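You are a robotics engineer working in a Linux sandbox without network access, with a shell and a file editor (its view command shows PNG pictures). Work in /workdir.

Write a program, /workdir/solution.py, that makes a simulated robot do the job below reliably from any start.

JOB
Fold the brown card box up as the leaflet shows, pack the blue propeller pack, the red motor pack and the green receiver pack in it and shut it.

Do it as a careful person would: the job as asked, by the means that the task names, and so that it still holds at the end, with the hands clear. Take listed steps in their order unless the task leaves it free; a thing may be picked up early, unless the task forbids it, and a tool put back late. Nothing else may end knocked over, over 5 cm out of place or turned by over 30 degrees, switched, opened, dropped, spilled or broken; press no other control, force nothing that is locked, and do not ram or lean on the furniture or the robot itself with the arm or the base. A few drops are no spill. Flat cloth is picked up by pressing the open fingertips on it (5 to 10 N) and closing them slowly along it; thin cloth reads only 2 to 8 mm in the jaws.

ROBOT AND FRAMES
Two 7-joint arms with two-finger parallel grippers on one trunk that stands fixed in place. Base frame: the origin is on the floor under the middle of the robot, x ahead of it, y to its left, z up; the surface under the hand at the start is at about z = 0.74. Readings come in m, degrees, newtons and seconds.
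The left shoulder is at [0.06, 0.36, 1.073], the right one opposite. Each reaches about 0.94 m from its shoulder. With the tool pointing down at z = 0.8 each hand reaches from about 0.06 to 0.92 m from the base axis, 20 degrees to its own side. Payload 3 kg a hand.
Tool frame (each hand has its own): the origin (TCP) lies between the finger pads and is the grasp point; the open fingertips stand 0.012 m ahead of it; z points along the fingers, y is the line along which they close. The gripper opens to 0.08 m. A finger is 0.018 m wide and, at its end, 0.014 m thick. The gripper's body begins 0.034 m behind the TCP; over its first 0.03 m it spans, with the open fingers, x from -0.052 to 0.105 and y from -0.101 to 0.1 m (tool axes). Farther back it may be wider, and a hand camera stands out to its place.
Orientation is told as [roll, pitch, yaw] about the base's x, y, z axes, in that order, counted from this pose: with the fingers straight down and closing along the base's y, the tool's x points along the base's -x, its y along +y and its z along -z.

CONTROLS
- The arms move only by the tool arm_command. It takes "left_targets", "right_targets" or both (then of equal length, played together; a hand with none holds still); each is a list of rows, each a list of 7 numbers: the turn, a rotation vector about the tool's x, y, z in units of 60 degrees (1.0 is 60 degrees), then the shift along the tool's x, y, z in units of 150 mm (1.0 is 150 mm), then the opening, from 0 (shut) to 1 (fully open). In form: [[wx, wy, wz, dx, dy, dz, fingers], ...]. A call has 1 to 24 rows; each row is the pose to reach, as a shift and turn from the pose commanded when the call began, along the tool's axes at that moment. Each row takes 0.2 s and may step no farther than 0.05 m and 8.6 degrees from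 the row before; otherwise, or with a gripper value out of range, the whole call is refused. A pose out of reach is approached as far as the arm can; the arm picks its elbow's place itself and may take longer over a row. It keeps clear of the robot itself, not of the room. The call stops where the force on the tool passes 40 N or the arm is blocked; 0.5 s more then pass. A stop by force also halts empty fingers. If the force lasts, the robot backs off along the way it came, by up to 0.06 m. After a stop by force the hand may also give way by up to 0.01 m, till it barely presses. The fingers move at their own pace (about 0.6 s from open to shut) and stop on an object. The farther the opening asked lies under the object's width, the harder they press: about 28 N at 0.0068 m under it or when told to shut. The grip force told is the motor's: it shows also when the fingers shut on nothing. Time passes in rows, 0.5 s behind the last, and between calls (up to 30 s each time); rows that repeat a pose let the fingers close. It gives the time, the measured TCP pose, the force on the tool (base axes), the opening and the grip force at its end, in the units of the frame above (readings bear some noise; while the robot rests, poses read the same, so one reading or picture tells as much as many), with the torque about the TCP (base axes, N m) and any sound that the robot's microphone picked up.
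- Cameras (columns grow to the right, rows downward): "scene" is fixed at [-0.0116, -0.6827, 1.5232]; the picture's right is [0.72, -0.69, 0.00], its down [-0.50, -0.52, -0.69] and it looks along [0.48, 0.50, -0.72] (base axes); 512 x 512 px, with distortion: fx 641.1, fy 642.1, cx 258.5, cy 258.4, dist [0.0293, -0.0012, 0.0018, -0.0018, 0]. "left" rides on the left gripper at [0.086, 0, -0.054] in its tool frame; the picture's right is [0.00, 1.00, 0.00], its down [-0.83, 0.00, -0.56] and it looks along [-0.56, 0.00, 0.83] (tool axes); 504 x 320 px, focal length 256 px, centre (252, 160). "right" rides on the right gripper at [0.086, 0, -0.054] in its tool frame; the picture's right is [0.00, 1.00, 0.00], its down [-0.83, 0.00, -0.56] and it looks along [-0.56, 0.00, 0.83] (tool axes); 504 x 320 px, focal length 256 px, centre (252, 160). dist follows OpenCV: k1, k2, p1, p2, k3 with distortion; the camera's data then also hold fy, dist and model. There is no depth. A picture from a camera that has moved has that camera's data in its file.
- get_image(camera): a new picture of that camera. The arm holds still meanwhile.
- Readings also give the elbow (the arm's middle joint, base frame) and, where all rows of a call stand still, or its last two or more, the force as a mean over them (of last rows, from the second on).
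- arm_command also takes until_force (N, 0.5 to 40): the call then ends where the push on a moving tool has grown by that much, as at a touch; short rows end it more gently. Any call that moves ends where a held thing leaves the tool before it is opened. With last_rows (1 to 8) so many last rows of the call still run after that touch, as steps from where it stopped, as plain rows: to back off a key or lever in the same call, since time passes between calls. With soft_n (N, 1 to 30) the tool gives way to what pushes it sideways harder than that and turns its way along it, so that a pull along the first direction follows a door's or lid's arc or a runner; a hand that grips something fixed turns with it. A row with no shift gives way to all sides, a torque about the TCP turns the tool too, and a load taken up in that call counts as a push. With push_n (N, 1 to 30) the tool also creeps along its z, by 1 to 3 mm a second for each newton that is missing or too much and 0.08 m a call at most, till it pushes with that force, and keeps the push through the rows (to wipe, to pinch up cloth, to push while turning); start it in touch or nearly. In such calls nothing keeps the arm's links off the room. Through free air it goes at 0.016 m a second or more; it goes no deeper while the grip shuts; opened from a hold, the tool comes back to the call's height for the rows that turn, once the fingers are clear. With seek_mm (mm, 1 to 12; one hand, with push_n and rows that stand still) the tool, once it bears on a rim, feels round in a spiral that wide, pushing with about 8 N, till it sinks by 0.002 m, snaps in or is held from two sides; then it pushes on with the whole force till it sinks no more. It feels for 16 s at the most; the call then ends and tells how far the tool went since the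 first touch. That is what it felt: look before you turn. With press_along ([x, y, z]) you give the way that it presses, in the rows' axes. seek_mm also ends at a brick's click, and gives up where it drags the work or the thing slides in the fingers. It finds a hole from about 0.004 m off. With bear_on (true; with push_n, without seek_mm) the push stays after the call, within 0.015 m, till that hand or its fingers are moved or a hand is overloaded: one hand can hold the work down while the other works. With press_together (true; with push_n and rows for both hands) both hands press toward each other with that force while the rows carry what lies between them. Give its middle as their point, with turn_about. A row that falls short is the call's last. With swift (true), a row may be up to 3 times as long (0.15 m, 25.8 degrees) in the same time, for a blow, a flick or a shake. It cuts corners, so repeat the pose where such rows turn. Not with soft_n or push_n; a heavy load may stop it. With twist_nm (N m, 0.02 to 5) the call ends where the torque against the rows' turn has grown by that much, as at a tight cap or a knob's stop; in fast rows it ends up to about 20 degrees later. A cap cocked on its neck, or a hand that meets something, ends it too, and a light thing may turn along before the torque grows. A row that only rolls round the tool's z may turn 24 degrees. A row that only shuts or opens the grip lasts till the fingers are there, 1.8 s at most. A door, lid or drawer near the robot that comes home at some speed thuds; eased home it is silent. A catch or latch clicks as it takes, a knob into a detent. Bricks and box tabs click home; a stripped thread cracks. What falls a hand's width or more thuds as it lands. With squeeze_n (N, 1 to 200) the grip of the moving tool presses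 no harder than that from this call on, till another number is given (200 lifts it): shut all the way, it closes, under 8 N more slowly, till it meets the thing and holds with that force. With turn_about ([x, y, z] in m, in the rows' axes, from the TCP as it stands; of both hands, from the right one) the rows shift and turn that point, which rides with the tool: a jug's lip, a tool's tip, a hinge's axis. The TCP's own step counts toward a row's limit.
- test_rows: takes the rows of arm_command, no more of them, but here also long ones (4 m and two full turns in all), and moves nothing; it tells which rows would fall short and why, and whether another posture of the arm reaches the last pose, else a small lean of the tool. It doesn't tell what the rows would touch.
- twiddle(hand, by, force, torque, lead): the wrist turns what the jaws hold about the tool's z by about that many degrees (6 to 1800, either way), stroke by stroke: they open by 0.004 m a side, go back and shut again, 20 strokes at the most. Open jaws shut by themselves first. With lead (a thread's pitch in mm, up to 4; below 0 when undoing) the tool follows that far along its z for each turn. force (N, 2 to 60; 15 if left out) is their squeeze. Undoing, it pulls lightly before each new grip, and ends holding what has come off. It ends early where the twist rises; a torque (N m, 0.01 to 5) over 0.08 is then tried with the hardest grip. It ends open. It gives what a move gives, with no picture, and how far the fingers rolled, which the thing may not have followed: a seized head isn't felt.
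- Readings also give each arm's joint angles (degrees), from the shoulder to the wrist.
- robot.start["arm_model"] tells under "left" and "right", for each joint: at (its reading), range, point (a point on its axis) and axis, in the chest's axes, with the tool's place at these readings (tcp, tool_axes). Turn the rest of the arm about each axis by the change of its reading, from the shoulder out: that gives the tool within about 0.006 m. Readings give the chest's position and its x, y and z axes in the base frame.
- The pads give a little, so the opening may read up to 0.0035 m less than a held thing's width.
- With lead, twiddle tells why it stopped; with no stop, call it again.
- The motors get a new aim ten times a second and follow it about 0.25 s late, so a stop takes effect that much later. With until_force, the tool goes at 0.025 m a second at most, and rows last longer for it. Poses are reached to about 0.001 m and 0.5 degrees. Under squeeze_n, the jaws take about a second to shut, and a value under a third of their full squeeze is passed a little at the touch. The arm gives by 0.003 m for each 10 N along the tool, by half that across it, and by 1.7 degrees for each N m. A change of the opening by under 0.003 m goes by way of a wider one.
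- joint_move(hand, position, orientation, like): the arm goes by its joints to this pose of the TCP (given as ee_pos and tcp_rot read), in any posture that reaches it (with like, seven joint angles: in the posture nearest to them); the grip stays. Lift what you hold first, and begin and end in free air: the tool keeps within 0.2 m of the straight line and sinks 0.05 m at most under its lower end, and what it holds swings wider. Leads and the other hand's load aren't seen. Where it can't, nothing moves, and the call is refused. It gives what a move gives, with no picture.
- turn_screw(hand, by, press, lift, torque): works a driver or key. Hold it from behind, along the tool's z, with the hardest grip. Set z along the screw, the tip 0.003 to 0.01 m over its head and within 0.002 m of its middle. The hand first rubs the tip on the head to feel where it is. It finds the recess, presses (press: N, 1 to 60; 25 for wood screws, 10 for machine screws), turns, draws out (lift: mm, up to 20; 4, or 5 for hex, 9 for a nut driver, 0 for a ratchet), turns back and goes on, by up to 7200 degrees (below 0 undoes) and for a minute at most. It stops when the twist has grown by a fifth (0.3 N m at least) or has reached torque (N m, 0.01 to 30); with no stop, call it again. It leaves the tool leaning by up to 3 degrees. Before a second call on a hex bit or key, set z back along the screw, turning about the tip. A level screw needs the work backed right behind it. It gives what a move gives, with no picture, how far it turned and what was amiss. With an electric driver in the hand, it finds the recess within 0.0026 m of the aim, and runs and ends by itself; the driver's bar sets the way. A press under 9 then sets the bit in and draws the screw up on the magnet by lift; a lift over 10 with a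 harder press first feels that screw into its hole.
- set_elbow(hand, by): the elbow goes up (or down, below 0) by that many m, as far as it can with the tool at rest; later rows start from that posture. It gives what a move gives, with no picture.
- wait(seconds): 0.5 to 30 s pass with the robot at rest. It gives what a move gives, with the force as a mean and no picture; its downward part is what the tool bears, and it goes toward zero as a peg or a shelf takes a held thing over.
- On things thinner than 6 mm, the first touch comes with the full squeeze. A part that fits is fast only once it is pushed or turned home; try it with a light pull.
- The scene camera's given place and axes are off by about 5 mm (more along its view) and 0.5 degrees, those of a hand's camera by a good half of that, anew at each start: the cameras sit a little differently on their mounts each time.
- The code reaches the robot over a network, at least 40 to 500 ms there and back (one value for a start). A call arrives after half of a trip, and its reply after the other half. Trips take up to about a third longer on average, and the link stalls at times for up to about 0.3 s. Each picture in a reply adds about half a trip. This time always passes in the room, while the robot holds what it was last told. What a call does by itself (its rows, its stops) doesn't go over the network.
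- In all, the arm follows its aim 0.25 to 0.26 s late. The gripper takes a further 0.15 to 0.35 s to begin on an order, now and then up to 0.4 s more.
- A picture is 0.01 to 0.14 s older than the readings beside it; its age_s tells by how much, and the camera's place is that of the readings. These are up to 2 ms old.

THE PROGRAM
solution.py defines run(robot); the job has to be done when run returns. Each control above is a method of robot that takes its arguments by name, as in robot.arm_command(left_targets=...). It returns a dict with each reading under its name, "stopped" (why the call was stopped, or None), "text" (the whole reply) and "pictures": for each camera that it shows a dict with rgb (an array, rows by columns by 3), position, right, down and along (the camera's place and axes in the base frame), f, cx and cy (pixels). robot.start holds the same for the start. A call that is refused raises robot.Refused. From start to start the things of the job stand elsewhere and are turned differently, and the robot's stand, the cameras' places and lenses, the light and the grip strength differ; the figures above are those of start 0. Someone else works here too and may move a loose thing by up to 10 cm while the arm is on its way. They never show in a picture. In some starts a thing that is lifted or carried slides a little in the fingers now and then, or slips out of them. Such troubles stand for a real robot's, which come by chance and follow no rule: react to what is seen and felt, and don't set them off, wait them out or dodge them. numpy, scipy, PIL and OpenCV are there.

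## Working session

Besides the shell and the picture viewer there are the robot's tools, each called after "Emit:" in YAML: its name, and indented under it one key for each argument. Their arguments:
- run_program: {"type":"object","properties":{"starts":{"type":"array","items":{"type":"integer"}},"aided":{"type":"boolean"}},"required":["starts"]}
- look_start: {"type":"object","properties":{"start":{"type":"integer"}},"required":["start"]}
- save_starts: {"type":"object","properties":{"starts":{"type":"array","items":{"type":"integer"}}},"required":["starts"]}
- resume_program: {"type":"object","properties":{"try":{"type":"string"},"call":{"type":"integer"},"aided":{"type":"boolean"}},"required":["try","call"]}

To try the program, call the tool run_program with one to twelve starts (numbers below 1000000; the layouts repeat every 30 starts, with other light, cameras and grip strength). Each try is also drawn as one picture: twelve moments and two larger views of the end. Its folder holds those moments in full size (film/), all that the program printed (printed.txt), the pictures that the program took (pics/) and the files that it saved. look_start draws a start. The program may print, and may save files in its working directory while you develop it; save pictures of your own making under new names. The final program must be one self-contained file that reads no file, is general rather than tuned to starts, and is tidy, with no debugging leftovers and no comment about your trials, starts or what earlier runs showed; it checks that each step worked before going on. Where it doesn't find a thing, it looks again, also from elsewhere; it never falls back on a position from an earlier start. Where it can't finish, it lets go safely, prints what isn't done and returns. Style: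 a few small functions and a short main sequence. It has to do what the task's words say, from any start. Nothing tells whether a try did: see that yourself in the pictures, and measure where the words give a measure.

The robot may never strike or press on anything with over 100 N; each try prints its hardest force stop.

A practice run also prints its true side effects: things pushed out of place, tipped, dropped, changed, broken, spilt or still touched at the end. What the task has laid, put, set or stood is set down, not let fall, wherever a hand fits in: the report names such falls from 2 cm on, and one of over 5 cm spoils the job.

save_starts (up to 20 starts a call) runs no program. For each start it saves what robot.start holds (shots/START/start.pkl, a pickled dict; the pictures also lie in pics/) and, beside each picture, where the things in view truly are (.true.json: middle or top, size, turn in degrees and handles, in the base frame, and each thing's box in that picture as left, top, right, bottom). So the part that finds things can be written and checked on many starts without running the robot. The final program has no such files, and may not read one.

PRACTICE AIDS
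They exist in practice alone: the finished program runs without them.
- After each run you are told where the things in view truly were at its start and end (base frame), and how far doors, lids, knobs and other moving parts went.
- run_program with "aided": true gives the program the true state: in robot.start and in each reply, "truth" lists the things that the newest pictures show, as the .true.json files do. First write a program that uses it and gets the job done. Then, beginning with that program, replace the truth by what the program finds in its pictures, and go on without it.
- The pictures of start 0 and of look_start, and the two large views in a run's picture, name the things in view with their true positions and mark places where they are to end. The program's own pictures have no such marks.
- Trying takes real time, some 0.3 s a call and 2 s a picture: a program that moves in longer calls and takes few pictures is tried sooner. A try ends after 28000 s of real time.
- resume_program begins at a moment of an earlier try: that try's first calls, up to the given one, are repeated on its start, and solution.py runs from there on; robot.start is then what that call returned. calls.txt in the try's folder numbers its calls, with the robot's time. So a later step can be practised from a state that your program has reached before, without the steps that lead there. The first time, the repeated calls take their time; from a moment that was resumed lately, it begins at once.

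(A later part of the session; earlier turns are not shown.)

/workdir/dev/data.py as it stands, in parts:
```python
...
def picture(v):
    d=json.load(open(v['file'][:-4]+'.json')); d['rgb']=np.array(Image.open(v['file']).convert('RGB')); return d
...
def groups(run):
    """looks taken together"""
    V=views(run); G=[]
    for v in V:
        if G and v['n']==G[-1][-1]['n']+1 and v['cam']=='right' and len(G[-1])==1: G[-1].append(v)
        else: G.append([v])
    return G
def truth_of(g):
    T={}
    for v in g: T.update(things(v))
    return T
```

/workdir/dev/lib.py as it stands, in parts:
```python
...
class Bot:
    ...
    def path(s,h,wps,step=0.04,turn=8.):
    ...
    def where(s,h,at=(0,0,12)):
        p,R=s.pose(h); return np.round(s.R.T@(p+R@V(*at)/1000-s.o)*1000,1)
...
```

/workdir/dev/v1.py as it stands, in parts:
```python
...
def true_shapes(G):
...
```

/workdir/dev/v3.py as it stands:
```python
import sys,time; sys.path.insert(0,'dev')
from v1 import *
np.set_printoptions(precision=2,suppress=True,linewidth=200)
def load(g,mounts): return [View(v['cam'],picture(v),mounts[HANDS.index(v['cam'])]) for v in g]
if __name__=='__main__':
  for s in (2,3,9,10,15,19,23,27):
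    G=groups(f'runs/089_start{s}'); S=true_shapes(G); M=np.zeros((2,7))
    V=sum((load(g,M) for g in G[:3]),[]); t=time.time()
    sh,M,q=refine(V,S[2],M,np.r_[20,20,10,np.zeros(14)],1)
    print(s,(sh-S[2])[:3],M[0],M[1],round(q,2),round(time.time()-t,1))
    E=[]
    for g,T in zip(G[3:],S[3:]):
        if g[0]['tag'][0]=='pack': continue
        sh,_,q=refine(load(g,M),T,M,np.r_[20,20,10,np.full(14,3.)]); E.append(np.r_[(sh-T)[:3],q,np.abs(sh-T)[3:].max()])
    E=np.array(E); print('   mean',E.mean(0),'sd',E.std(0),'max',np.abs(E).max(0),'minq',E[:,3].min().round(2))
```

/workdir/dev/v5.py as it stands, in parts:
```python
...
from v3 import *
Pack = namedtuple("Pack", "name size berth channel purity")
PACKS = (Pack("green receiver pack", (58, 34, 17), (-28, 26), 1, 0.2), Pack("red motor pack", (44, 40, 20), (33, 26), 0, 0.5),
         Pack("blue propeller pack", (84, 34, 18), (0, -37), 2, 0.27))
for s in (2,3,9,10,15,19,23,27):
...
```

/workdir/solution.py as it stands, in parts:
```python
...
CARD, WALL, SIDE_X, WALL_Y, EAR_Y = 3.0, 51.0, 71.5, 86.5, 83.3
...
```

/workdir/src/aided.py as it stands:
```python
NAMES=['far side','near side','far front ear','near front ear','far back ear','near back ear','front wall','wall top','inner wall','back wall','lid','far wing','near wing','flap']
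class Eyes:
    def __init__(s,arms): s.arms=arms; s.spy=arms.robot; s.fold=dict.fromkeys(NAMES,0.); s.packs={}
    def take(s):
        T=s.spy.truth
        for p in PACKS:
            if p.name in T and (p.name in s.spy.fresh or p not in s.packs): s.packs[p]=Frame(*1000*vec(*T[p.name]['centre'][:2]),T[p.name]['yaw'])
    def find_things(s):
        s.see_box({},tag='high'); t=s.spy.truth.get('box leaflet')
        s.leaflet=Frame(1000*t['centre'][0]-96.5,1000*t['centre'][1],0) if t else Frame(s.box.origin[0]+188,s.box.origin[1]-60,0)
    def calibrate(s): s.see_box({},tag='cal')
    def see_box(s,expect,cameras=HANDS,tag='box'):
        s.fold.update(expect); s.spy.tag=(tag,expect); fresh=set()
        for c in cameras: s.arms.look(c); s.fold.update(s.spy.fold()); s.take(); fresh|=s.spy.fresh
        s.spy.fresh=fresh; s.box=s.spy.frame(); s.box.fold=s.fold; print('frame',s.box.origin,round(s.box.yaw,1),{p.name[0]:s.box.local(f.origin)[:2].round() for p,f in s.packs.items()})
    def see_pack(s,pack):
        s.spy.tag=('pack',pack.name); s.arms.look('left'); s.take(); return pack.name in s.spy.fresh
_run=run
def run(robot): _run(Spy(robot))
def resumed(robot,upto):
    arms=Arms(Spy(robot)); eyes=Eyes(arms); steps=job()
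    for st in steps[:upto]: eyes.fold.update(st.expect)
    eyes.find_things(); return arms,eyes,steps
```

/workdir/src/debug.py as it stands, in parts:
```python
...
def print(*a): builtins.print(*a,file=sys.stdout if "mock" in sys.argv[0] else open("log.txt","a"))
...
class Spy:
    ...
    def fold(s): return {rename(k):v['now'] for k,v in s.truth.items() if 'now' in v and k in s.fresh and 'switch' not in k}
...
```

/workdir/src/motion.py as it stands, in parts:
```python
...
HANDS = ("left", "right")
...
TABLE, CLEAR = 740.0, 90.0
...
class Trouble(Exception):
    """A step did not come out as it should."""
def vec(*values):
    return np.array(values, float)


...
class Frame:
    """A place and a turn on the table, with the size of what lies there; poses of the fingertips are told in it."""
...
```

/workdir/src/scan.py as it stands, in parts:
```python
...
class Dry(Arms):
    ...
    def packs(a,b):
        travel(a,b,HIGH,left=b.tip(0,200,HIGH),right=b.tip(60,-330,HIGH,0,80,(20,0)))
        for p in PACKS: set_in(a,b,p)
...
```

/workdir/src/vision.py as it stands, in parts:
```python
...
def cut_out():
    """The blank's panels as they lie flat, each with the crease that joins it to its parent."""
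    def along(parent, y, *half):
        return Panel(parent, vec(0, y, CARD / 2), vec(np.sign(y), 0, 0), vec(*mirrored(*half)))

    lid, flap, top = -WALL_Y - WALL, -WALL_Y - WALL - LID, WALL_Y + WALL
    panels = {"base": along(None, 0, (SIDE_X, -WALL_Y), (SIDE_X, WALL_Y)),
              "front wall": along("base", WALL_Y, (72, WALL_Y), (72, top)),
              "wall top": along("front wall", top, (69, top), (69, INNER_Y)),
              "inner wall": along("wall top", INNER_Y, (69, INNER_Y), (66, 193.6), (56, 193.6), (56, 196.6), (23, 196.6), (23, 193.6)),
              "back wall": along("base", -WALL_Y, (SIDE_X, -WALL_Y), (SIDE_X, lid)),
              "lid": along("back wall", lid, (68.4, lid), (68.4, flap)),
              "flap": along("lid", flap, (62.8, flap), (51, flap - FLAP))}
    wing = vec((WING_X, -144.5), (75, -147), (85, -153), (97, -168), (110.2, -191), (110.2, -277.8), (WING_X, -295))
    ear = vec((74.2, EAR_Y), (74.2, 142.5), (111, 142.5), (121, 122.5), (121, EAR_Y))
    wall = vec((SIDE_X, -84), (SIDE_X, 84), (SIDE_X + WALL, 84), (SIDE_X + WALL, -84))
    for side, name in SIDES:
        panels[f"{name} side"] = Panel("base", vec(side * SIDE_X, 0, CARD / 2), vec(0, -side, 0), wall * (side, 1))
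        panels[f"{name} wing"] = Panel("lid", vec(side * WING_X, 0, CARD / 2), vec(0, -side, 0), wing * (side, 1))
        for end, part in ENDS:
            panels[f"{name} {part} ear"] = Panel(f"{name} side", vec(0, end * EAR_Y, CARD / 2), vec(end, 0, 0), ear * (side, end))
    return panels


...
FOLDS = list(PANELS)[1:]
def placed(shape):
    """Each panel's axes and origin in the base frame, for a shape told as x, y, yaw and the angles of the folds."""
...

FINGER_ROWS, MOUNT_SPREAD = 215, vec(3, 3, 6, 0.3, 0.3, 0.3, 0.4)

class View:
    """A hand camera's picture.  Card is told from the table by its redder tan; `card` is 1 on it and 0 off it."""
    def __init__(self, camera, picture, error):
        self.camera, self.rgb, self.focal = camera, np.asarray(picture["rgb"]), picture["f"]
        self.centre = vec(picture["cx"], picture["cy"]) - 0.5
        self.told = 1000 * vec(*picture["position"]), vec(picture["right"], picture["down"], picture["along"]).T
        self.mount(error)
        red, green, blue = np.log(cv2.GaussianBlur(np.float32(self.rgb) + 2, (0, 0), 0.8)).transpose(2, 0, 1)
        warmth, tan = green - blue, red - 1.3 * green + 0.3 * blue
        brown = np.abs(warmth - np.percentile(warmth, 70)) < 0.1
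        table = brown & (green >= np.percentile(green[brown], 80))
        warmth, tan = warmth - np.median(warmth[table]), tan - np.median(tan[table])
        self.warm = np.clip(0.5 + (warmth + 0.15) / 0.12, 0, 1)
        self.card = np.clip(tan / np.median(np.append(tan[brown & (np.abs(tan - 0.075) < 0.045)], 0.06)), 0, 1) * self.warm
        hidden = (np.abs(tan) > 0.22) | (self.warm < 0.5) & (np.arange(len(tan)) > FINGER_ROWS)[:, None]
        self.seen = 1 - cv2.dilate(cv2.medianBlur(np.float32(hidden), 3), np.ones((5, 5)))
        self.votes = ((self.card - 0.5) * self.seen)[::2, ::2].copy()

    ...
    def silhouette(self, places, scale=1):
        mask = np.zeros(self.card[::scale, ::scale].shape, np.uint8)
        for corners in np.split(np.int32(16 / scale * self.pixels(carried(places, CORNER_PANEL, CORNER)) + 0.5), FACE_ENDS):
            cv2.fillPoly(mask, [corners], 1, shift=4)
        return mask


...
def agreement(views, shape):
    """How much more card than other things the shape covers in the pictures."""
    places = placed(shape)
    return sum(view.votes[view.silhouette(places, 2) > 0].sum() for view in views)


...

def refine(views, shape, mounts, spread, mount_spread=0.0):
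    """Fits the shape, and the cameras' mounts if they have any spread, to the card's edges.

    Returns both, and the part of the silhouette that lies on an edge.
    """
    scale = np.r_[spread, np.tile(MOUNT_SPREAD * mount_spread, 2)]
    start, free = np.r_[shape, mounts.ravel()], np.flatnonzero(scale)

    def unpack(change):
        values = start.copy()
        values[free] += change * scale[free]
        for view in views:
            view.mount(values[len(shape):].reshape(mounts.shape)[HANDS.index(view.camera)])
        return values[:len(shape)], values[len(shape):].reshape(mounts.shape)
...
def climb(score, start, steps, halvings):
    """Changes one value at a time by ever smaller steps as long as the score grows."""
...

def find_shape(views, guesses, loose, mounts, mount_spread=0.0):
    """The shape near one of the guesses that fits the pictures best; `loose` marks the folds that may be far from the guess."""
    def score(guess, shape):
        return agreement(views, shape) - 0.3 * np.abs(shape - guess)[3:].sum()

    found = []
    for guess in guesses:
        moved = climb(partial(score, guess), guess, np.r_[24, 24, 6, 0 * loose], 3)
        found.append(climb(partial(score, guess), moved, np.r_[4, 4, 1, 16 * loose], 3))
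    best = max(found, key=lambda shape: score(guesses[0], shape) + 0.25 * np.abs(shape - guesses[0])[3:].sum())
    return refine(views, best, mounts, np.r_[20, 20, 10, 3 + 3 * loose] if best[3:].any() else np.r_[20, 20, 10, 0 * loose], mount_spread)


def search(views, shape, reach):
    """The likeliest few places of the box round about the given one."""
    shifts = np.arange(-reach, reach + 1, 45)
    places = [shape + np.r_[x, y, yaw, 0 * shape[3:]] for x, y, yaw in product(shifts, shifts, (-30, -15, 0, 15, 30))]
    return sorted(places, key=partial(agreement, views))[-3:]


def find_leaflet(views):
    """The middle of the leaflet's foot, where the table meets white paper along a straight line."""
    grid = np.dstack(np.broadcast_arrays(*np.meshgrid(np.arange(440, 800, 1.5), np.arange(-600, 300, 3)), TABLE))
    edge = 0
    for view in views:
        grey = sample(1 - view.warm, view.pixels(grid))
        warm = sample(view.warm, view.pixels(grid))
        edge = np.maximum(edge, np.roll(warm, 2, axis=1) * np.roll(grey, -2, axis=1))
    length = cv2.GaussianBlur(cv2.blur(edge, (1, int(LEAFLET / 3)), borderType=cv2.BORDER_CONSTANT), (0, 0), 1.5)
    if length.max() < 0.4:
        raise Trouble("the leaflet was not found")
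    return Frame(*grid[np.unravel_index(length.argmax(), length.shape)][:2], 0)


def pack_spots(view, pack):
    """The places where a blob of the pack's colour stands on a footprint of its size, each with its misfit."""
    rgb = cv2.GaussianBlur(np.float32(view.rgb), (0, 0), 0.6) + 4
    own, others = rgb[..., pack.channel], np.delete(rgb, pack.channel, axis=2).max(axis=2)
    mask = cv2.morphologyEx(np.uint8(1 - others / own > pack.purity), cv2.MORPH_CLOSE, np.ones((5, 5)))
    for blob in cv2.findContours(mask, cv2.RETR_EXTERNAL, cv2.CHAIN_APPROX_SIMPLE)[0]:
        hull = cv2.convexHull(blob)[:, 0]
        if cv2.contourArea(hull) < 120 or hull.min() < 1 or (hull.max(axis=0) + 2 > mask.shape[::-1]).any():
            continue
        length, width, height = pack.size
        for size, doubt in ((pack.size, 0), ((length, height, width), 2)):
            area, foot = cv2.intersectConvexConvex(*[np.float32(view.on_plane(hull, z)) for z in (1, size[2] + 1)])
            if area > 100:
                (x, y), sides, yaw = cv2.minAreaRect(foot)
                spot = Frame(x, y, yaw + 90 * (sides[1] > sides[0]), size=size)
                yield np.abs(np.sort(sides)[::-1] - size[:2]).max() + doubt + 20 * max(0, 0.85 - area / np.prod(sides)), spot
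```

```bash
cd /workdir; ls shots/3 shots/3/pics 2>/dev/null | head -20; python3 - <<'E'
import json,glob
for s in (2,3,9,10,15,19,23,27):
    for f in glob.glob(f'shots/{s}/**/*scene*.true.json',recursive=True):
        t=json.load(open(f)); t=t.get('things',t) if isinstance(t,dict) else t
        print(s,[(round(1000*x['centre'][0]-96.5,1),1000*x['centre'][1]) for x in t if 'leaflet' in x['name']])
E
sed -i 's/np.abs(np.sort(sides)\[::-1\] - size\[:2\])/np.abs(np.sort(sides)[::-1] + 2 - size[:2])/' src/vision.py; python3 dev/v5.py | grep -v "^[0-9]"
```

```text
shots/3:
pics
start.pkl

shots/3/pics:
000_left.json
000_left.png
000_left.true.json
000_right.json
000_right.png
000_right.true.json
000_scene.json
000_scene.png
000_scene.true.json
2 [(602.5, -70.0)]
3 [(652.5, -163.0)]
9 [(652.5, -270.0)]
10 [(538.5, -201.0)]
15 [(552.5, -270.0)]
19 [(702.5, -120.0)]
23 [(552.5, -120.0)]
27 [(602.5, -270.0)]
   bad green receiver pack 24 right [-0.26  3.17 -0.17  2.72] (58, 34, 17)
   g 8 [0.23 1.41 0.25 2.13] [-0.34  0.38  0.23  1.15]
   r 26 [0.31 0.4  0.69 0.83] [-0.33  0.54 -0.7   1.42]
   b 26 [0.23 0.62 0.25 0.56] [0.7  1.17 0.15 1.5 ]
   g 18 [0.26 0.81 0.29 1.27]
   r 4 [0.31 0.78 1.1  1.9 ] [-0.27 -0.71  0.22  1.13]
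   b 3 [0.11 1.35 0.52 1.6 ]
   g 3 [0.82 0.45 0.21 3.26]
   r 3 [0.63 0.48 0.22 1.35] [ 0.34  1.06 -0.14  1.19]
   b 1 [1.32 0.84 0.14 2.73]
   bad green receiver pack 34 left [ 0.84 -5.26  1.54  4.48] (58, 34, 17)
   g 11 [0.43 1.28 0.61 2.7 ] [-1.45 -0.04 -0.38  1.49]
   bad red motor pack 34 left [  1.03  -6.34 -89.84   2.9 ] (44, 40, 20)
   r 14 [0.93 1.27 6.85 1.55] [-1.16  1.41 -0.29  1.28]
   b 15 [0.6  0.7  0.22 1.39] [-1.5  -0.18  0.05  1.37] [-0.41  0.79 -0.55  1.26]
   g 4 [0.89 0.82 0.25 1.2 ] [0.85 0.95 0.17 0.64] [1.2  0.72 0.34 1.67]
   bad red motor pack 19 left [ -0.9   -0.92 -87.46   5.02] (44, 40, 20)
   bad red motor pack 21 left [ -0.73  -1.16 -89.64   4.88] (44, 40, 20)
   bad red motor pack 23 left [ -0.59  -1.33 -87.81   4.67] (44, 40, 20)
   bad red motor pack 24 left [ -0.76  -1.28 -87.5    5.4 ] (44, 40, 20)
   bad red motor pack 32 left [-0.06  4.67 89.94  5.57] (44, 40, 20)
   r 35 [ 0.68  0.95 12.86  2.64] [ 0.71  0.67 -0.26  1.52]
   b 7 [0.69 0.32 0.74 1.27] [-0.66 -0.13  0.39  1.47]
   g 4 [0.52 0.7  0.14 2.02]
   r 1 [0.11 1.25 0.04 1.64]
   b 1 [0.06 0.98 0.34 3.35]
   bad green receiver pack 29 right [1.33 3.27 0.26 2.45] (58, 34, 17)
   bad green receiver pack 31 right [1.17 3.51 0.59 3.37] (58, 34, 17)
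   bad green receiver pack 33 right [ 0.83  3.29 -0.03  3.93] (58, 34, 17)
   bad green receiver pack 34 left [-0.75 -4.36  0.4   2.92] (58, 34, 17)
   g 31 [1.07 1.23 0.58 1.33] [-0.13  0.22  0.3   1.71]
   bad red motor pack 31 right [-0.27  4.03 -2.78  5.89] (44, 40, 20)
   bad red motor pack 33 right [-0.14  3.81 -2.82  5.37] (44, 40, 20)
   r 34 [0.82 0.84 0.5  1.27] [-0.21  0.89  0.18  1.29]
   b 33 [1.07 0.85 0.1  0.81] [-0.87  0.44 -0.    1.48]
   g 2 [0.9  0.96 0.57 4.25]
   r 4 [0.95 0.57 0.39 1.7 ] [-1.48  0.34  0.23  1.53]
   b 9 [0.26 0.75 0.58 2.58] [-0.12  0.96 -0.16  1.43]
```

```bash
cd /workdir; python3 - <<'E'
s=open('src/vision.py').read()
a=s.index('def find_shape'); b=s.index('def search')
s=s[:a]+'''def find_shape(views, guesses, give):
    """The shape near one of the guesses that covers the card best; `give` tells how readily each fold leaves its guess."""
    def score(guess, shape):
        return agreement(views, shape) - 6 * (np.abs(shape - guess)[3:] / (give + 1e-3)).sum()

    found = []
    for guess in guesses:
        moved = climb(partial(score, guess), guess, np.r_[24, 24, 6, 0 * give], 3)
        found.append(climb(partial(score, guess), moved, np.r_[4, 4, 1, 16 * (give > 0)], 3))
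    return max(found, key=lambda shape: agreement(views, shape) - 0.1 * np.abs(shape - guesses[0])[3:].sum())


'''+s[b:]
s=s.replace("np.arange(-600, 300, 3)), TABLE))","np.arange(-600, 300, 3)), TABLE + CARD))")
s+='''

class Eyes:
    """Keeps track of the box, its folds, the packs and the leaflet with the two hand cameras."""

    def __init__(self, arms):
        self.arms, self.mounts, self.packs, self.leaflet = arms, np.zeros((len(HANDS), len(MOUNT_SPREAD))), {}, None
        self.believe(np.r_[450, -120, 0, FLAT])

    def believe(self, shape):
        self.shape, self.box = shape, Frame(*shape[:3])
        self.box.fold = dict(zip(FOLDS, shape[3:]))

    def views(self, cameras=HANDS):
        return [View(camera, self.arms.look(camera), self.mounts[HANDS.index(camera)]) for camera in cameras]

    def find_things(self, views):
        """Finds the flat blank, the leaflet and the packs, sets the cameras' mounts right, and tells whether all views agree."""
        rough = find_shape(views, search(views, self.shape, 180), FLAT)
        shape, mounts, fit = refine(views, rough, np.zeros_like(self.mounts), np.r_[POSE_SPREAD, FLAT], MOUNT_SPREAD)
        self.leaflet = find_leaflet(views)
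        if fit < 0.85 or not self.leaflet:
            return False
        self.mounts = mounts
        self.believe(shape)
        self.see_packs(views)
        return True

    def see_box(self, expect, cameras=HANDS):
        """Looks at the box after a step that was to bring the folds in `expect` to those angles, and tells whether it was found."""
        views, worked = self.views(cameras), np.isin(FOLDS, list(expect))
        hoped, give = np.r_[self.shape[:3], list({**self.box.fold, **expect}.values())], np.where(worked, 20, 4)
        for reach in (0, 135):
            guesses = [near for guess in (hoped, self.shape) for near in (search(views, guess, reach) if reach else [guess])]
            rough = find_shape(views, guesses, give)
            shape, _, fit = refine(views, rough, self.mounts, np.r_[POSE_SPREAD, np.where(worked, 6, 3)], 0 * MOUNT_SPREAD)
            if fit > 0.6:
                self.believe(np.where(np.r_[POSE_SPREAD, worked] + (np.abs(shape - self.shape) > 8), shape, self.shape))
                self.see_packs(views)
                return True
        return False

    def see_packs(self, views):
        """Notes where the packs are that these views show whole, and returns those packs."""
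        seen = {}
        for pack in PACKS:
            misfit, spot = min((found for view in views for found in pack_spots(view, pack)), key=lambda found: found[0], default=(99, None))
            if misfit < 5.5:
                seen[pack] = spot
        self.packs.update(seen)
        return seen

    def see_pack(self, pack):
        return pack in self.see_packs(self.views(["left"]))
'''
s=s.replace('''    if length.max() < 0.4:
        raise Trouble("the leaflet was not found")
    return Frame(*grid[np.unravel_index(length.argmax(), length.shape)][:2], 0)''','''    return Frame(*grid[np.unravel_index(length.argmax(), length.shape)][:2], 0) if length.max() > 0.3 else None''')
s=s.replace("FINGER_ROWS, MOUNT_SPREAD = 215, vec(3, 3, 6, 0.3, 0.3, 0.3, 0.4)","FINGER_ROWS, FLAT = 215, np.zeros(len(FOLDS))\nPOSE_SPREAD, MOUNT_SPREAD = vec(20, 20, 10), vec(3, 3, 6, 0.3, 0.3, 0.3, 0.4)")
s=s.replace("def refine(views, shape, mounts, spread, mount_spread=0.0):","def refine(views, shape, mounts, spread, mount_spread):").replace("np.tile(MOUNT_SPREAD * mount_spread, 2)","np.tile(mount_spread, len(HANDS))")
open('src/vision.py','w').write(s)
E
cat > dev/v6.py <<'E'
import sys,time; sys.path.insert(0,'dev')
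from v1 import *
np.set_printoptions(precision=1,suppress=True,linewidth=200)
Pack = namedtuple("Pack", "name size berth channel purity")
PACKS = (Pack("green receiver pack", (58, 34, 17), (-28, 26), 1, 0.2), Pack("red motor pack", (44, 40, 20), (33, 26), 0, 0.5),
         Pack("blue propeller pack", (84, 34, 18), (0, -37), 2, 0.27))
class Replay:
    def look(s,c): return picture(s.g[HANDS.index(c)])
_r=refine
def refine(*a):
    global FIT; r=_r(*a); FIT=r[2]; return r
def ab(k): return ''.join(w[0] for w in k.split())
for run in sys.argv[1:]:
    G=groups(run); S=true_shapes(G); A=Replay(); e=Eyes(A); V=[]; t=time.time()
    for g in G[:3]: A.g=g; V+=e.views()
    print(run,e.find_things(V[:2]),e.find_things(V),(e.shape-S[2])[:3],e.leaflet.origin,len(e.packs),round(time.time()-t,1))
    for i,(g,T) in enumerate(zip(G,S)):
        if i<3 or g[0]['tag'][0]=='pack': continue
        A.g=g; t=time.time(); ex=dict(g[0]['tag'][1])
        if ex.get('front wall')==58: ex={'front wall':47,'wall top':17,'inner wall':4}
        ok=e.see_box(ex,[v['cam'] for v in g]); d=e.shape-T
        bad=[f"{ab(k)}{a:.0f}/{b:.0f}" for k,a,b in zip(FOLDS,e.shape[3:],T[3:]) if abs(a-b)>(3 if k in ex else 8)]
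        if not ok or FIT<0.8 or np.abs(d[:2]).max()>1.5 or bad: print('  ',i,ok,round(FIT,2),d[:3],[ab(k) for k in ex],*bad,round(time.time()-t,1))
E
python3 dev/v6.py runs/089_start{2,3,9,10} > /tmp/a.txt & python3 dev/v6.py runs/089_start{15,19,23,27} > /tmp/b.txt; wait; cat /tmp/a.txt /tmp/b.txt
```

```text
Traceback (most recent call last):
  File "/workdir/dev/v6.py", line 16, in <module>
    print(run,e.find_things(V[:2]),e.find_things(V),(e.shape-S[2])[:3],e.leaflet.origin,len(e.packs),round(time.time()-t,1))
              ~~~~~~~~~~~~~^^^^^^^
  File "<string>", line 267, in find_things
  File "<string>", line 287, in see_packs
NameError: name 'PACKS' is not defined. Did you mean: 'FACES'?
Traceback (most recent call last):
  File "/workdir/dev/v6.py", line 16, in <module>
    print(run,e.find_things(V[:2]),e.find_things(V),(e.shape-S[2])[:3],e.leaflet.origin,len(e.packs),round(time.time()-t,1))
              ~~~~~~~~~~~~~^^^^^^^
  File "<string>", line 267, in find_things
  File "<string>", line 287, in see_packs
NameError: name 'PACKS' is not defined. Did you mean: 'FACES'?
```

```bash
cd /workdir; sed -i 's/^from v1 import \*/exec(open("dev\/v1.py").read().split("if __name__")[0])/' dev/v6.py; export OMP_NUM_THREADS=1 OPENBLAS_NUM_THREADS=1; python3 dev/v6.py runs/089_start{2,3,9,10} > /tmp/a.txt & python3 dev/v6.py runs/089_start{15,19,23,27} > /tmp/b.txt; wait; cat /tmp/a.txt /tmp/b.txt
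```

```text
runs/089_start2 True True [0.  0.8 0. ] [603.5 -66.  740. ] 3 2.7
   6 True 0.93 [-0.1  1.1 -0.1] ['ns'] ns13/21 0.6
   7 True 0.95 [-0.2  0.8 -0.1] ['fs'] ns13/21 0.6
   15 True 0.94 [-0.2  0.7  0.1] ['fw'] fw17/21 0.6
   16 True 0.96 [ 0.   0.4 -0.1] ['nw'] nw24/21 0.6
   19 True 0.95 [-0.1  0.7  0. ] ['bw'] bw20/13 l-10/-1 0.6
   20 True 0.96 [0.3 1.  0. ] ['bw', 'f'] l-10/-1 0.8
   22 True 0.98 [ 0.1  0.8 -0.1] [] l-10/-1 0.7
   24 True 0.98 [ 0.2  1.  -0. ] [] l-10/-1 0.6
   26 True 0.95 [ 0.5  0.9 -0. ] [] l-10/-1 0.6
runs/089_start3 True True [0.5 0.7 0.1] [ 653. -162.  740.] 3 2.6
   8 True 0.92 [0.6 1.1 0. ] ['ns'] ns17/21 0.7
   16 True 0.96 [0.1 0.6 0.1] ['iw', 'wt', 'fw', 'fs', 'ns'] wt52/31 iw48/68 0.8
   17 True 0.98 [ 0.1  0.1 -0. ] ['iw', 'wt', 'fw', 'fs', 'ns'] wt60/35 iw44/68 ns64/90 0.7
   18 True 0.98 [-0.3  0.3  0.2] ['iw', 'wt', 'fw', 'fs', 'ns'] wt48/35 iw55/68 ns64/90 0.7
runs/089_start9 True True [-0.1  0.4 -0.1] [ 653. -267.  740.] 3 2.5
runs/089_start10 True True [-0.6  0.2 -0.1] [ 539. -201.  740.] 3 2.8
   11 True 0.9 [-1.  -0.1 -0. ] ['ns'] ns26/21 0.7
   21 True 0.94 [-0.2  0.5 -0.1] ['fw'] fw12/15 0.6
   25 True 0.93 [-0.6  0.4 -0.2] ['bw'] wt80/90 iw100/89 0.6
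   26 True 0.96 [-0.4  0.4  0. ] ['bw', 'f'] wt80/94 iw100/86 0.7
   28 True 0.97 [-0.2  0.3  0. ] [] wt80/94 iw100/86 0.5
   30 True 0.96 [-0.5  0.2  0.1] [] wt80/94 iw100/86 0.4
   32 True 0.96 [-0.2  0.1  0. ] [] wt80/94 iw100/86 0.5
   33 True 0.73 [-6.3  2.4  1.1] ['bw', 'l', 'f'] wt80/93 iw100/86 bw49/44 l17/25 f82/64 5.0
   34 True 0.88 [-0.7  0.1 -0. ] ['bw', 'l'] wt80/93 iw100/86 f82/47 0.5
   35 True 0.94 [-0.  -0.9 -0.2] ['bw', 'l', 'f'] wt80/93 iw100/86 l88/92 f82/88 0.8
runs/089_start15 True True [-0.4  1.2  0.2] [ 552.5 -267.   740. ] 3 2.6
   11 False 0.04 [  -1.9 -153.1   -0. ] [] 4.0
   14 True 0.92 [-0.4  1.3  0.1] ['fs'] ns12/21 0.8
   16 True 0.92 [-0.4  1.   0.2] ['nfe'] wt9/0 0.6
   20 True 0.93 [-0.5  1.   0.2] ['fw', 'wt', 'iw'] wt-7/0 0.4
   25 True 0.93 [-0.   1.3  0.2] ['fw'] fw16/20 0.5
   26 True 0.9 [-0.2  1.3  0. ] ['nw'] nw-2/21 0.6
   27 True 0.89 [-0.4  1.2  0.2] ['fw'] nw-2/21 0.6
   28 True 0.9 [-0.1  1.1  0.2] ['nw'] nw0/90 0.5
   29 True 0.95 [-0.9  1.4  0.2] ['bw'] wt80/93 iw100/86 nw0/90 0.7
   30 True 0.93 [-0.   1.3  0.1] ['bw'] wt80/93 iw100/86 0.6
   31 True 0.86 [0.6 0.9 0.3] ['nw'] wt80/93 iw100/86 f-9/0 nw11/21 0.6
   32 True 0.86 [-0.1  1.2  0.4] ['nw'] wt80/93 iw100/86 bw1/12 fs80/90 0.7
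   33 True 0.71 [ 0.8  3.  -0.1] ['nw'] fw79/90 wt80/93 iw100/86 bw1/13 fs80/90 fbe79/89 0.8
runs/089_start19 True True [-0.4  0.4 -0.2] [ 702.5 -123.   740. ] 3 2.4
   5 True 0.93 [-0.8  0.5 -0.1] ['ns'] ns26/21 0.6
   13 True 0.98 [-0.7  0.4 -0.2] ['iw', 'wt', 'fw', 'fs', 'ns'] fw45/50 wt57/34 iw45/67 0.8
   14 True 0.98 [-1.1  0.2 -0. ] ['iw', 'wt', 'fw', 'fs', 'ns'] wt53/38 iw47/66 ns65/90 0.7
   15 True 0.99 [-0.8  0.1 -0. ] ['iw', 'wt', 'fw', 'fs', 'ns'] wt52/39 iw50/67 ns64/90 0.8
runs/089_start23 True True [-0.1  0.8  0.2] [ 554. -117.  740.] 3 2.6
   9 True 0.95 [-0.2  0.7  0.2] ['nfe'] nfe90/96 0.8
   13 True 0.96 [-0.1  0.4  0.2] ['fw', 'wt', 'iw'] wt18/12 0.6
   16 True 0.87 [0.5 1.1 0.2] ['fw'] fw19/24 0.5
   17 True 0.88 [0.4 1.  0.1] ['nw'] nw2/21 0.6
   18 True 0.89 [0.4 0.8 0.1] ['fw'] nw2/21 0.7
   19 True 0.91 [0.2 1.1 0.2] ['nw'] nw3/90 0.6
   20 True 0.95 [0.8 1.  0.2] ['bw'] bw-1/12 nw3/90 0.7
   21 True 0.95 [ 0.6  1.1 -0.1] ['bw', 'f'] wt80/89 iw100/90 f-1/49 nw3/90 0.7
   22 True 0.95 [0.4 1.1 0.2] ['bw'] wt80/89 iw100/90 0.6
   23 True 0.92 [0.2 0.8 0. ] ['nw'] wt80/89 iw100/90 nw3/20 0.9
   24 True 0.85 [-0.2  1.1  0.1] ['nw'] wt80/89 iw100/90 0.8
   25 True 0.94 [-0.1 -0.8 -0.4] ['nw'] wt80/89 iw100/90 0.8
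   26 True 0.98 [-0.7  0.4  0.3] ['bw'] wt80/89 iw100/90 ns101/91 0.8
   27 True 0.99 [-0.5  0.4  0.1] ['bw', 'f'] wt80/92 iw100/88 ns101/91 0.7
   29 True 0.97 [-0.3  0.1  0.1] [] wt80/92 iw100/88 ns101/91 0.5
   31 True 0.98 [-0.2 -0.2  0.1] [] wt80/92 iw100/88 ns101/91 0.5
   33 True 0.98 [-0.5  0.   0.1] [] wt80/92 iw100/88 ns101/91 0.5
   34 True 0.89 [-0.7  0.7  0.1] ['bw', 'l'] wt80/92 iw100/88 ns101/91 0.5
   35 True 0.99 [-0.5  0.2  0.1] ['bw', 'l', 'f'] wt80/92 iw100/88 ns101/91 0.7
runs/089_start27 True True [-0.3  0.3  0.1] [ 603.5 -270.   740. ] 3 2.5
   8 True 0.71 [-1.5  0.3  0.1] [] nbe-50/0 0.8
   9 True 0.75 [ 0.6  0.3 -0.1] [] nbe-50/0 0.7
   10 True 0.75 [ 0.2  0.1 -0.1] ['fs'] fs10/15 nbe-50/0 0.6
   11 True 0.8 [ 0.   0.6 -0.2] ['ns'] ns17/21 nbe-40/0 0.6
   12 True 0.85 [-0.5  0.6  0. ] ['fs'] nbe-18/0 0.6
   18 True 0.98 [-0.6  0.  -0. ] ['fw', 'wt', 'iw'] fw3/0 wt-5/-0 0.6
   19 True 0.96 [-0.6 -0.4 -0. ] ['fw', 'wt', 'iw'] fw45/41 wt9/16 0.7
   20 True 0.96 [-0.7  0.3  0.1] ['iw', 'wt', 'fw', 'fs', 'ns'] fw55/51 wt8/36 iw89/62 0.8
   21 True 0.95 [-0.8  0.   0.2] ['iw', 'wt', 'fw', 'fs', 'ns'] fw55/51 wt7/40 iw88/57 ns65/90 nbe91/72 0.7
   22 True 0.96 [-0.9 -0.  -0. ] ['iw', 'wt', 'fw', 'fs', 'ns'] fw55/51 wt5/40 iw90/56 fs62/90 nbe91/72 0.9
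```

```bash
cd /workdir; cat > dev/v7.py <<'E'
import sys; sys.path.insert(0,'dev')
exec(open("dev/v1.py").read().split("if __name__")[0])
def overlay(w,shape):
    im=np.ascontiguousarray(w.rgb.copy()); c=np.dstack([np.uint8(255*w.card)]*3); c[w.seen<0.5]=(0,0,120)
    m=w.silhouette(placed(shape)); e=m-cv2.erode(m,np.ones((3,3)))
    im[e>0]=(255,255,0); c[e>0]=(255,0,0)
    return np.hstack([np.rot90(im,2),np.rot90(c,2)])
if __name__=='__main__':
    rows=[]
    for a in sys.argv[1:]:
        run,i=a.split(':'); G=groups(glob.glob(f'runs/{run}')[0]); S=true_shapes(G); g=G[int(i)]
        r=[overlay(View(v['cam'],picture(v),np.zeros(7)),S[int(i)]) for v in g]
        rows.append(np.hstack(r+[0*r[0]]*(2-len(r))))
    Image.fromarray(np.vstack(rows)).save('/tmp/m.png')
E
python3 dev/v7.py 089_start15:11 089_start27:8 089_start10:33
```

```text
(no output)
```

View /tmp/m.png

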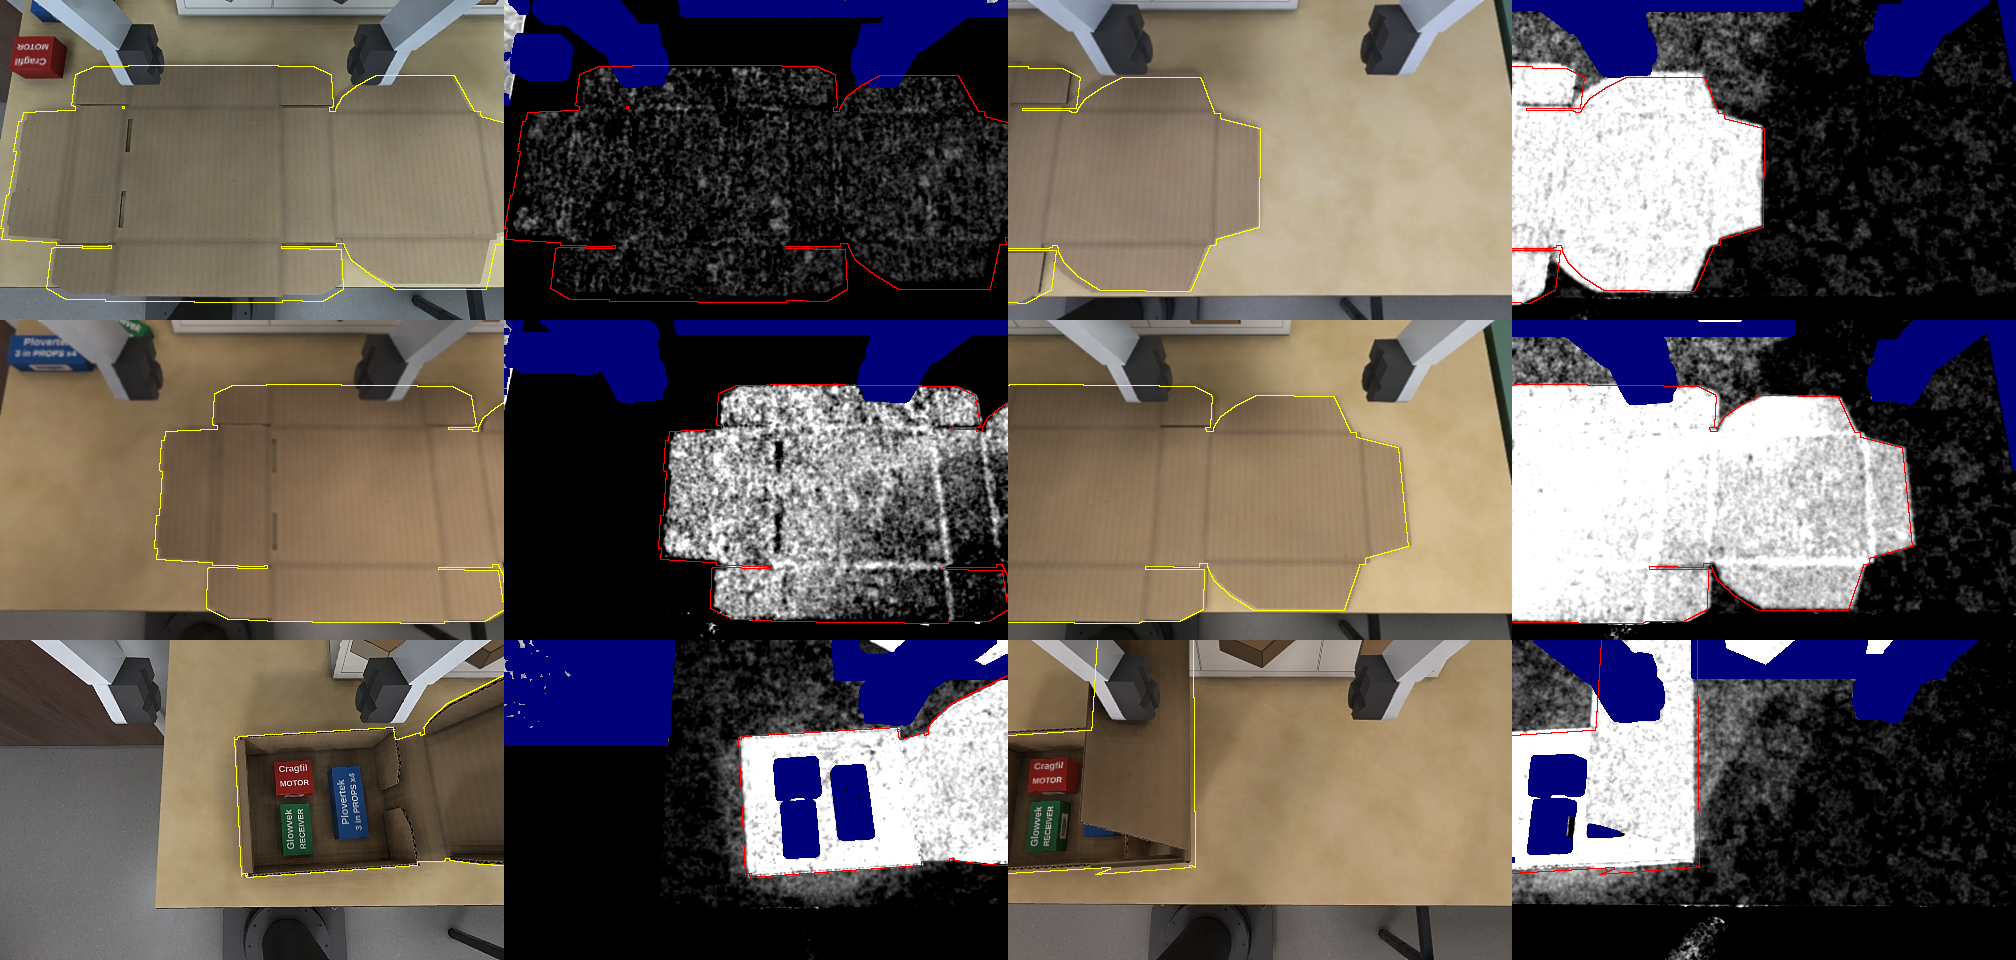

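```bash
cd /workdir; python3 - <<'E'
s=open('src/vision.py').read()
s=s.replace('''        brown = np.abs(warmth - np.percentile(warmth, 70)) < 0.1
        table = brown & (green >= np.percentile(green[brown], 80))
        warmth, tan = warmth - np.median(warmth[table]), tan - np.median(tan[table])
        self.warm = np.clip(0.5 + (warmth + 0.15) / 0.12, 0, 1)
''','''        warmth -= np.percentile(warmth, 70)
        brown = (np.abs(warmth) < 0.1) & (np.abs(tan - np.median(tan[np.abs(warmth) < 0.1])) < 0.12)
        brown = cv2.erode(np.uint8(brown), np.ones((9, 9))) > 0
        tan -= np.percentile(cv2.blur(tan, (7, 7))[brown], 6) + 0.005
        self.warm = np.clip(0.5 + (warmth + 0.14) / 0.12, 0, 1)
''')
s=s.replace('''        return agreement(views, shape) - 6 * (np.abs(shape - guess)[3:] / (give + 1e-3)).sum()
''','''        return agreement(views, shape) - 6 * (np.abs(shape - guess)[3:] / (give + 1e-3)).sum() - 1e6 * (shape[3:].min() < -6)
''')
s=s.replace('''            shape, _, fit = refine(views, rough, self.mounts, np.r_[POSE_SPREAD, np.where(worked, 6, 3)], 0 * MOUNT_SPREAD)
            if fit > 0.6:
                self.believe(np.where(np.r_[POSE_SPREAD, worked] + (np.abs(shape - self.shape) > 8), shape, self.shape))
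''','''            loose = worked | (np.abs(rough - hoped)[3:] > 2) | np.char.endswith(FOLDS, "side")
            shape, _, fit = refine(views, rough, self.mounts, np.r_[POSE_SPREAD, 3 * loose], 0 * MOUNT_SPREAD)
            if fit > 0.6:
                self.believe(np.r_[shape[:3], np.maximum(shape[3:], 0)])
''')
open('src/vision.py','w').write(s)
s=open('dev/v6.py').read()
s=s.replace("if abs(a-b)>(3 if k in ex else 8)]","if abs(a-b)>(3 if k in ex else 6) and k in truth_of(g) and not (ab(k) in('wt','iw') and e.box.fold['front wall']>80)]")
open('dev/v6.py','w').write(s)
E
export OMP_NUM_THREADS=1 OPENBLAS_NUM_THREADS=1; python3 dev/v6.py runs/089_start{2,3,9,10} > /tmp/a.txt & python3 dev/v6.py runs/089_start{15,19,23,27} > /tmp/b.txt; wait; cat /tmp/a.txt /tmp/b.txt
```

```text
runs/089_start2 True True [0.1 0.8 0. ] [603.5 -66.  740. ] 3 2.5
   15 True 0.95 [-0.3  0.9  0.1] ['fw'] fw17/21 0.6
   28 True 0.92 [-0.2  0.1 -0.2] ['bw', 'l', 'f'] l89/92 f76/87 0.6
runs/089_start3 True True [0.5 0.7 0.1] [ 653. -162.  740.] 3 2.5
   16 True 0.97 [0.  0.6 0.1] ['iw', 'wt', 'fw', 'fs', 'ns'] fw46/50 wt62/31 iw37/68 0.7
   17 True 0.99 [0.  0.4 0. ] ['iw', 'wt', 'fw', 'fs', 'ns'] wt66/35 iw36/68 0.7
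   18 True 0.98 [-0.2  0.6  0.1] ['iw', 'wt', 'fw', 'fs', 'ns'] wt68/35 iw35/68 0.7
runs/089_start9 True True [-0.1  0.4 -0.1] [ 653. -267.  740.] 3 2.4
runs/089_start10 True True [-0.6  0.2 -0.1] [ 539. -201.  740.] 3 2.6
   18 True 0.96 [-0.8 -0.1 -0.1] ['fw', 'wt', 'iw'] wt21/17 iw0/4 0.6
   21 True 0.92 [-0.2  0.4 -0.1] ['fw'] fw12/15 0.6
   33 True 0.91 [-1.4  2.9  0.3] ['bw', 'l', 'f'] bw48/44 l18/25 f82/64 5.5
   34 True 0.82 [-1.   0.2 -0.1] ['bw', 'l'] f82/47 0.4
   35 True 0.93 [-3.  -0.2 -0. ] ['bw', 'l', 'f'] l87/92 0.6
runs/089_start15 True True [-0.4  1.2  0.2] [ 552.5 -267.   740. ] 3 2.4
   16 True 0.94 [-0.2  1.1  0.1] ['nfe'] nfe31/88 0.7
   17 True 0.94 [ 0.2  1.5 -0. ] ['ffe'] nfe31/88 0.7
   18 True 0.95 [-0.2  1.2  0.1] ['nbe'] nfe31/88 0.7
   19 True 0.96 [-0.3  0.9  0. ] ['fbe'] nfe31/88 0.6
   20 True 0.95 [-0.2  0.9  0.1] ['fw', 'wt', 'iw'] nfe31/88 0.5
   21 True 0.96 [-0.1  0.9  0.2] ['fw', 'wt', 'iw'] nfe31/88 0.5
   22 True 0.95 [-0.4  0.9  0.1] ['fw', 'wt', 'iw'] nfe31/88 0.5
   23 True 0.85 [-0.6  1.2  0.2] ['iw', 'wt', 'fw', 'fs', 'ns'] nfe31/90 0.8
   24 True 0.87 [-0.5  1.7  0.1] [] nfe31/90 0.7
   25 True 0.86 [-0.1  1.1  0.3] ['fw'] nfe48/90 0.7
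   26 True 0.86 [-0.1  1.3  0. ] ['nw'] nfe48/90 0.5
   27 True 0.92 [-0.5  1.1  0.2] ['fw'] nfe52/90 0.6
   28 True 0.93 [-0.3  0.9  0.2] ['nw'] nfe52/90 0.5
   29 True 0.94 [-0.8  1.8  0.2] ['bw'] nfe52/90 0.7
   30 True 0.94 [-0.2  1.3  0.1] ['bw'] nfe56/90 0.7
   31 True 0.89 [0.2 1.2 0.3] ['nw'] nfe56/90 0.7
   32 True 0.77 [0.2 0.9 0.3] ['nw'] l4/-3 nfe56/90 0.8
   33 True 0.67 [ 6.9  3.4 -2.4] ['nw'] bw0/13 ns82/92 nw67/60 nfe56/90 0.7
runs/089_start19 True True [-0.4  0.4 -0.2] [ 704. -123.  740.] 3 2.4
   13 True 0.91 [-0.1  0.1 -0.3] ['iw', 'wt', 'fw', 'fs', 'ns'] fw63/50 iw0/67 0.8
   14 True 0.98 [-1.   0.1 -0.1] ['iw', 'wt', 'fw', 'fs', 'ns'] wt80/38 iw16/66 0.8
   15 True 0.98 [-0.8 -0.  -0. ] ['iw', 'wt', 'fw', 'fs', 'ns'] fw44/47 wt81/39 iw17/67 0.7
runs/089_start23 True True [-0.1  0.8  0.2] [ 552.5 -117.   740. ] 3 2.5
   9 True 0.94 [-0.2  0.7  0.2] ['nfe'] nfe90/96 0.7
   10 True 0.95 [-0.1  0.7  0.3] ['ffe'] nfe90/96 0.7
   11 True 0.94 [-0.2  0.5  0.3] ['nbe'] nfe90/96 0.7
   13 True 0.95 [-0.1  0.6  0.2] ['fw', 'wt', 'iw'] nfe90/96 0.5
   16 True 0.83 [0.2 1.  0.2] ['fw'] fw17/24 0.5
   17 True 0.87 [0.5 1.  0.1] ['nw'] fw17/24 0.6
   22 True 0.91 [0.1 1.2 0.2] ['bw'] l9/1 0.6
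   26 True 0.83 [-0.   3.4  0.3] ['bw'] bw5/13 l13/1 0.6
   27 True 0.91 [-0.7 -0.8  0. ] ['bw', 'f'] bw29/32 l13/2 f34/50 0.8
   29 True 0.91 [-0.8 -0.6  0.2] [] l13/2 f34/50 fw83/89 0.6
   31 True 0.91 [-0.5 -0.6  0.1] [] l13/2 f34/50 fw83/89 0.5
   33 True 0.88 [-0.9 -0.8  0.2] [] l13/2 f34/50 fw80/89 0.5
   34 True 0.86 [-0.7  0.6  0.2] ['bw', 'l'] f34/49 fw80/89 0.5
runs/089_start27 True True [-0.3  0.3  0.1] [ 603.5 -270.   740. ] 3 2.6
   19 True 0.96 [-0.5 -0.4  0. ] ['fw', 'wt', 'iw'] fw46/41 wt9/16 0.6
   20 True 0.9 [-0.5  0.3  0.1] ['iw', 'wt', 'fw', 'fs', 'ns'] fw61/51 wt32/36 iw3/62 0.8
   21 True 0.96 [-0.6  0.1  0.1] ['iw', 'wt', 'fw', 'fs', 'ns'] wt74/40 iw18/57 nbe92/72 0.9
   22 True 0.95 [-0.4 -0.1 -0.2] ['iw', 'wt', 'fw', 'fs', 'ns'] wt74/40 iw18/56 nbe92/72 0.9
```

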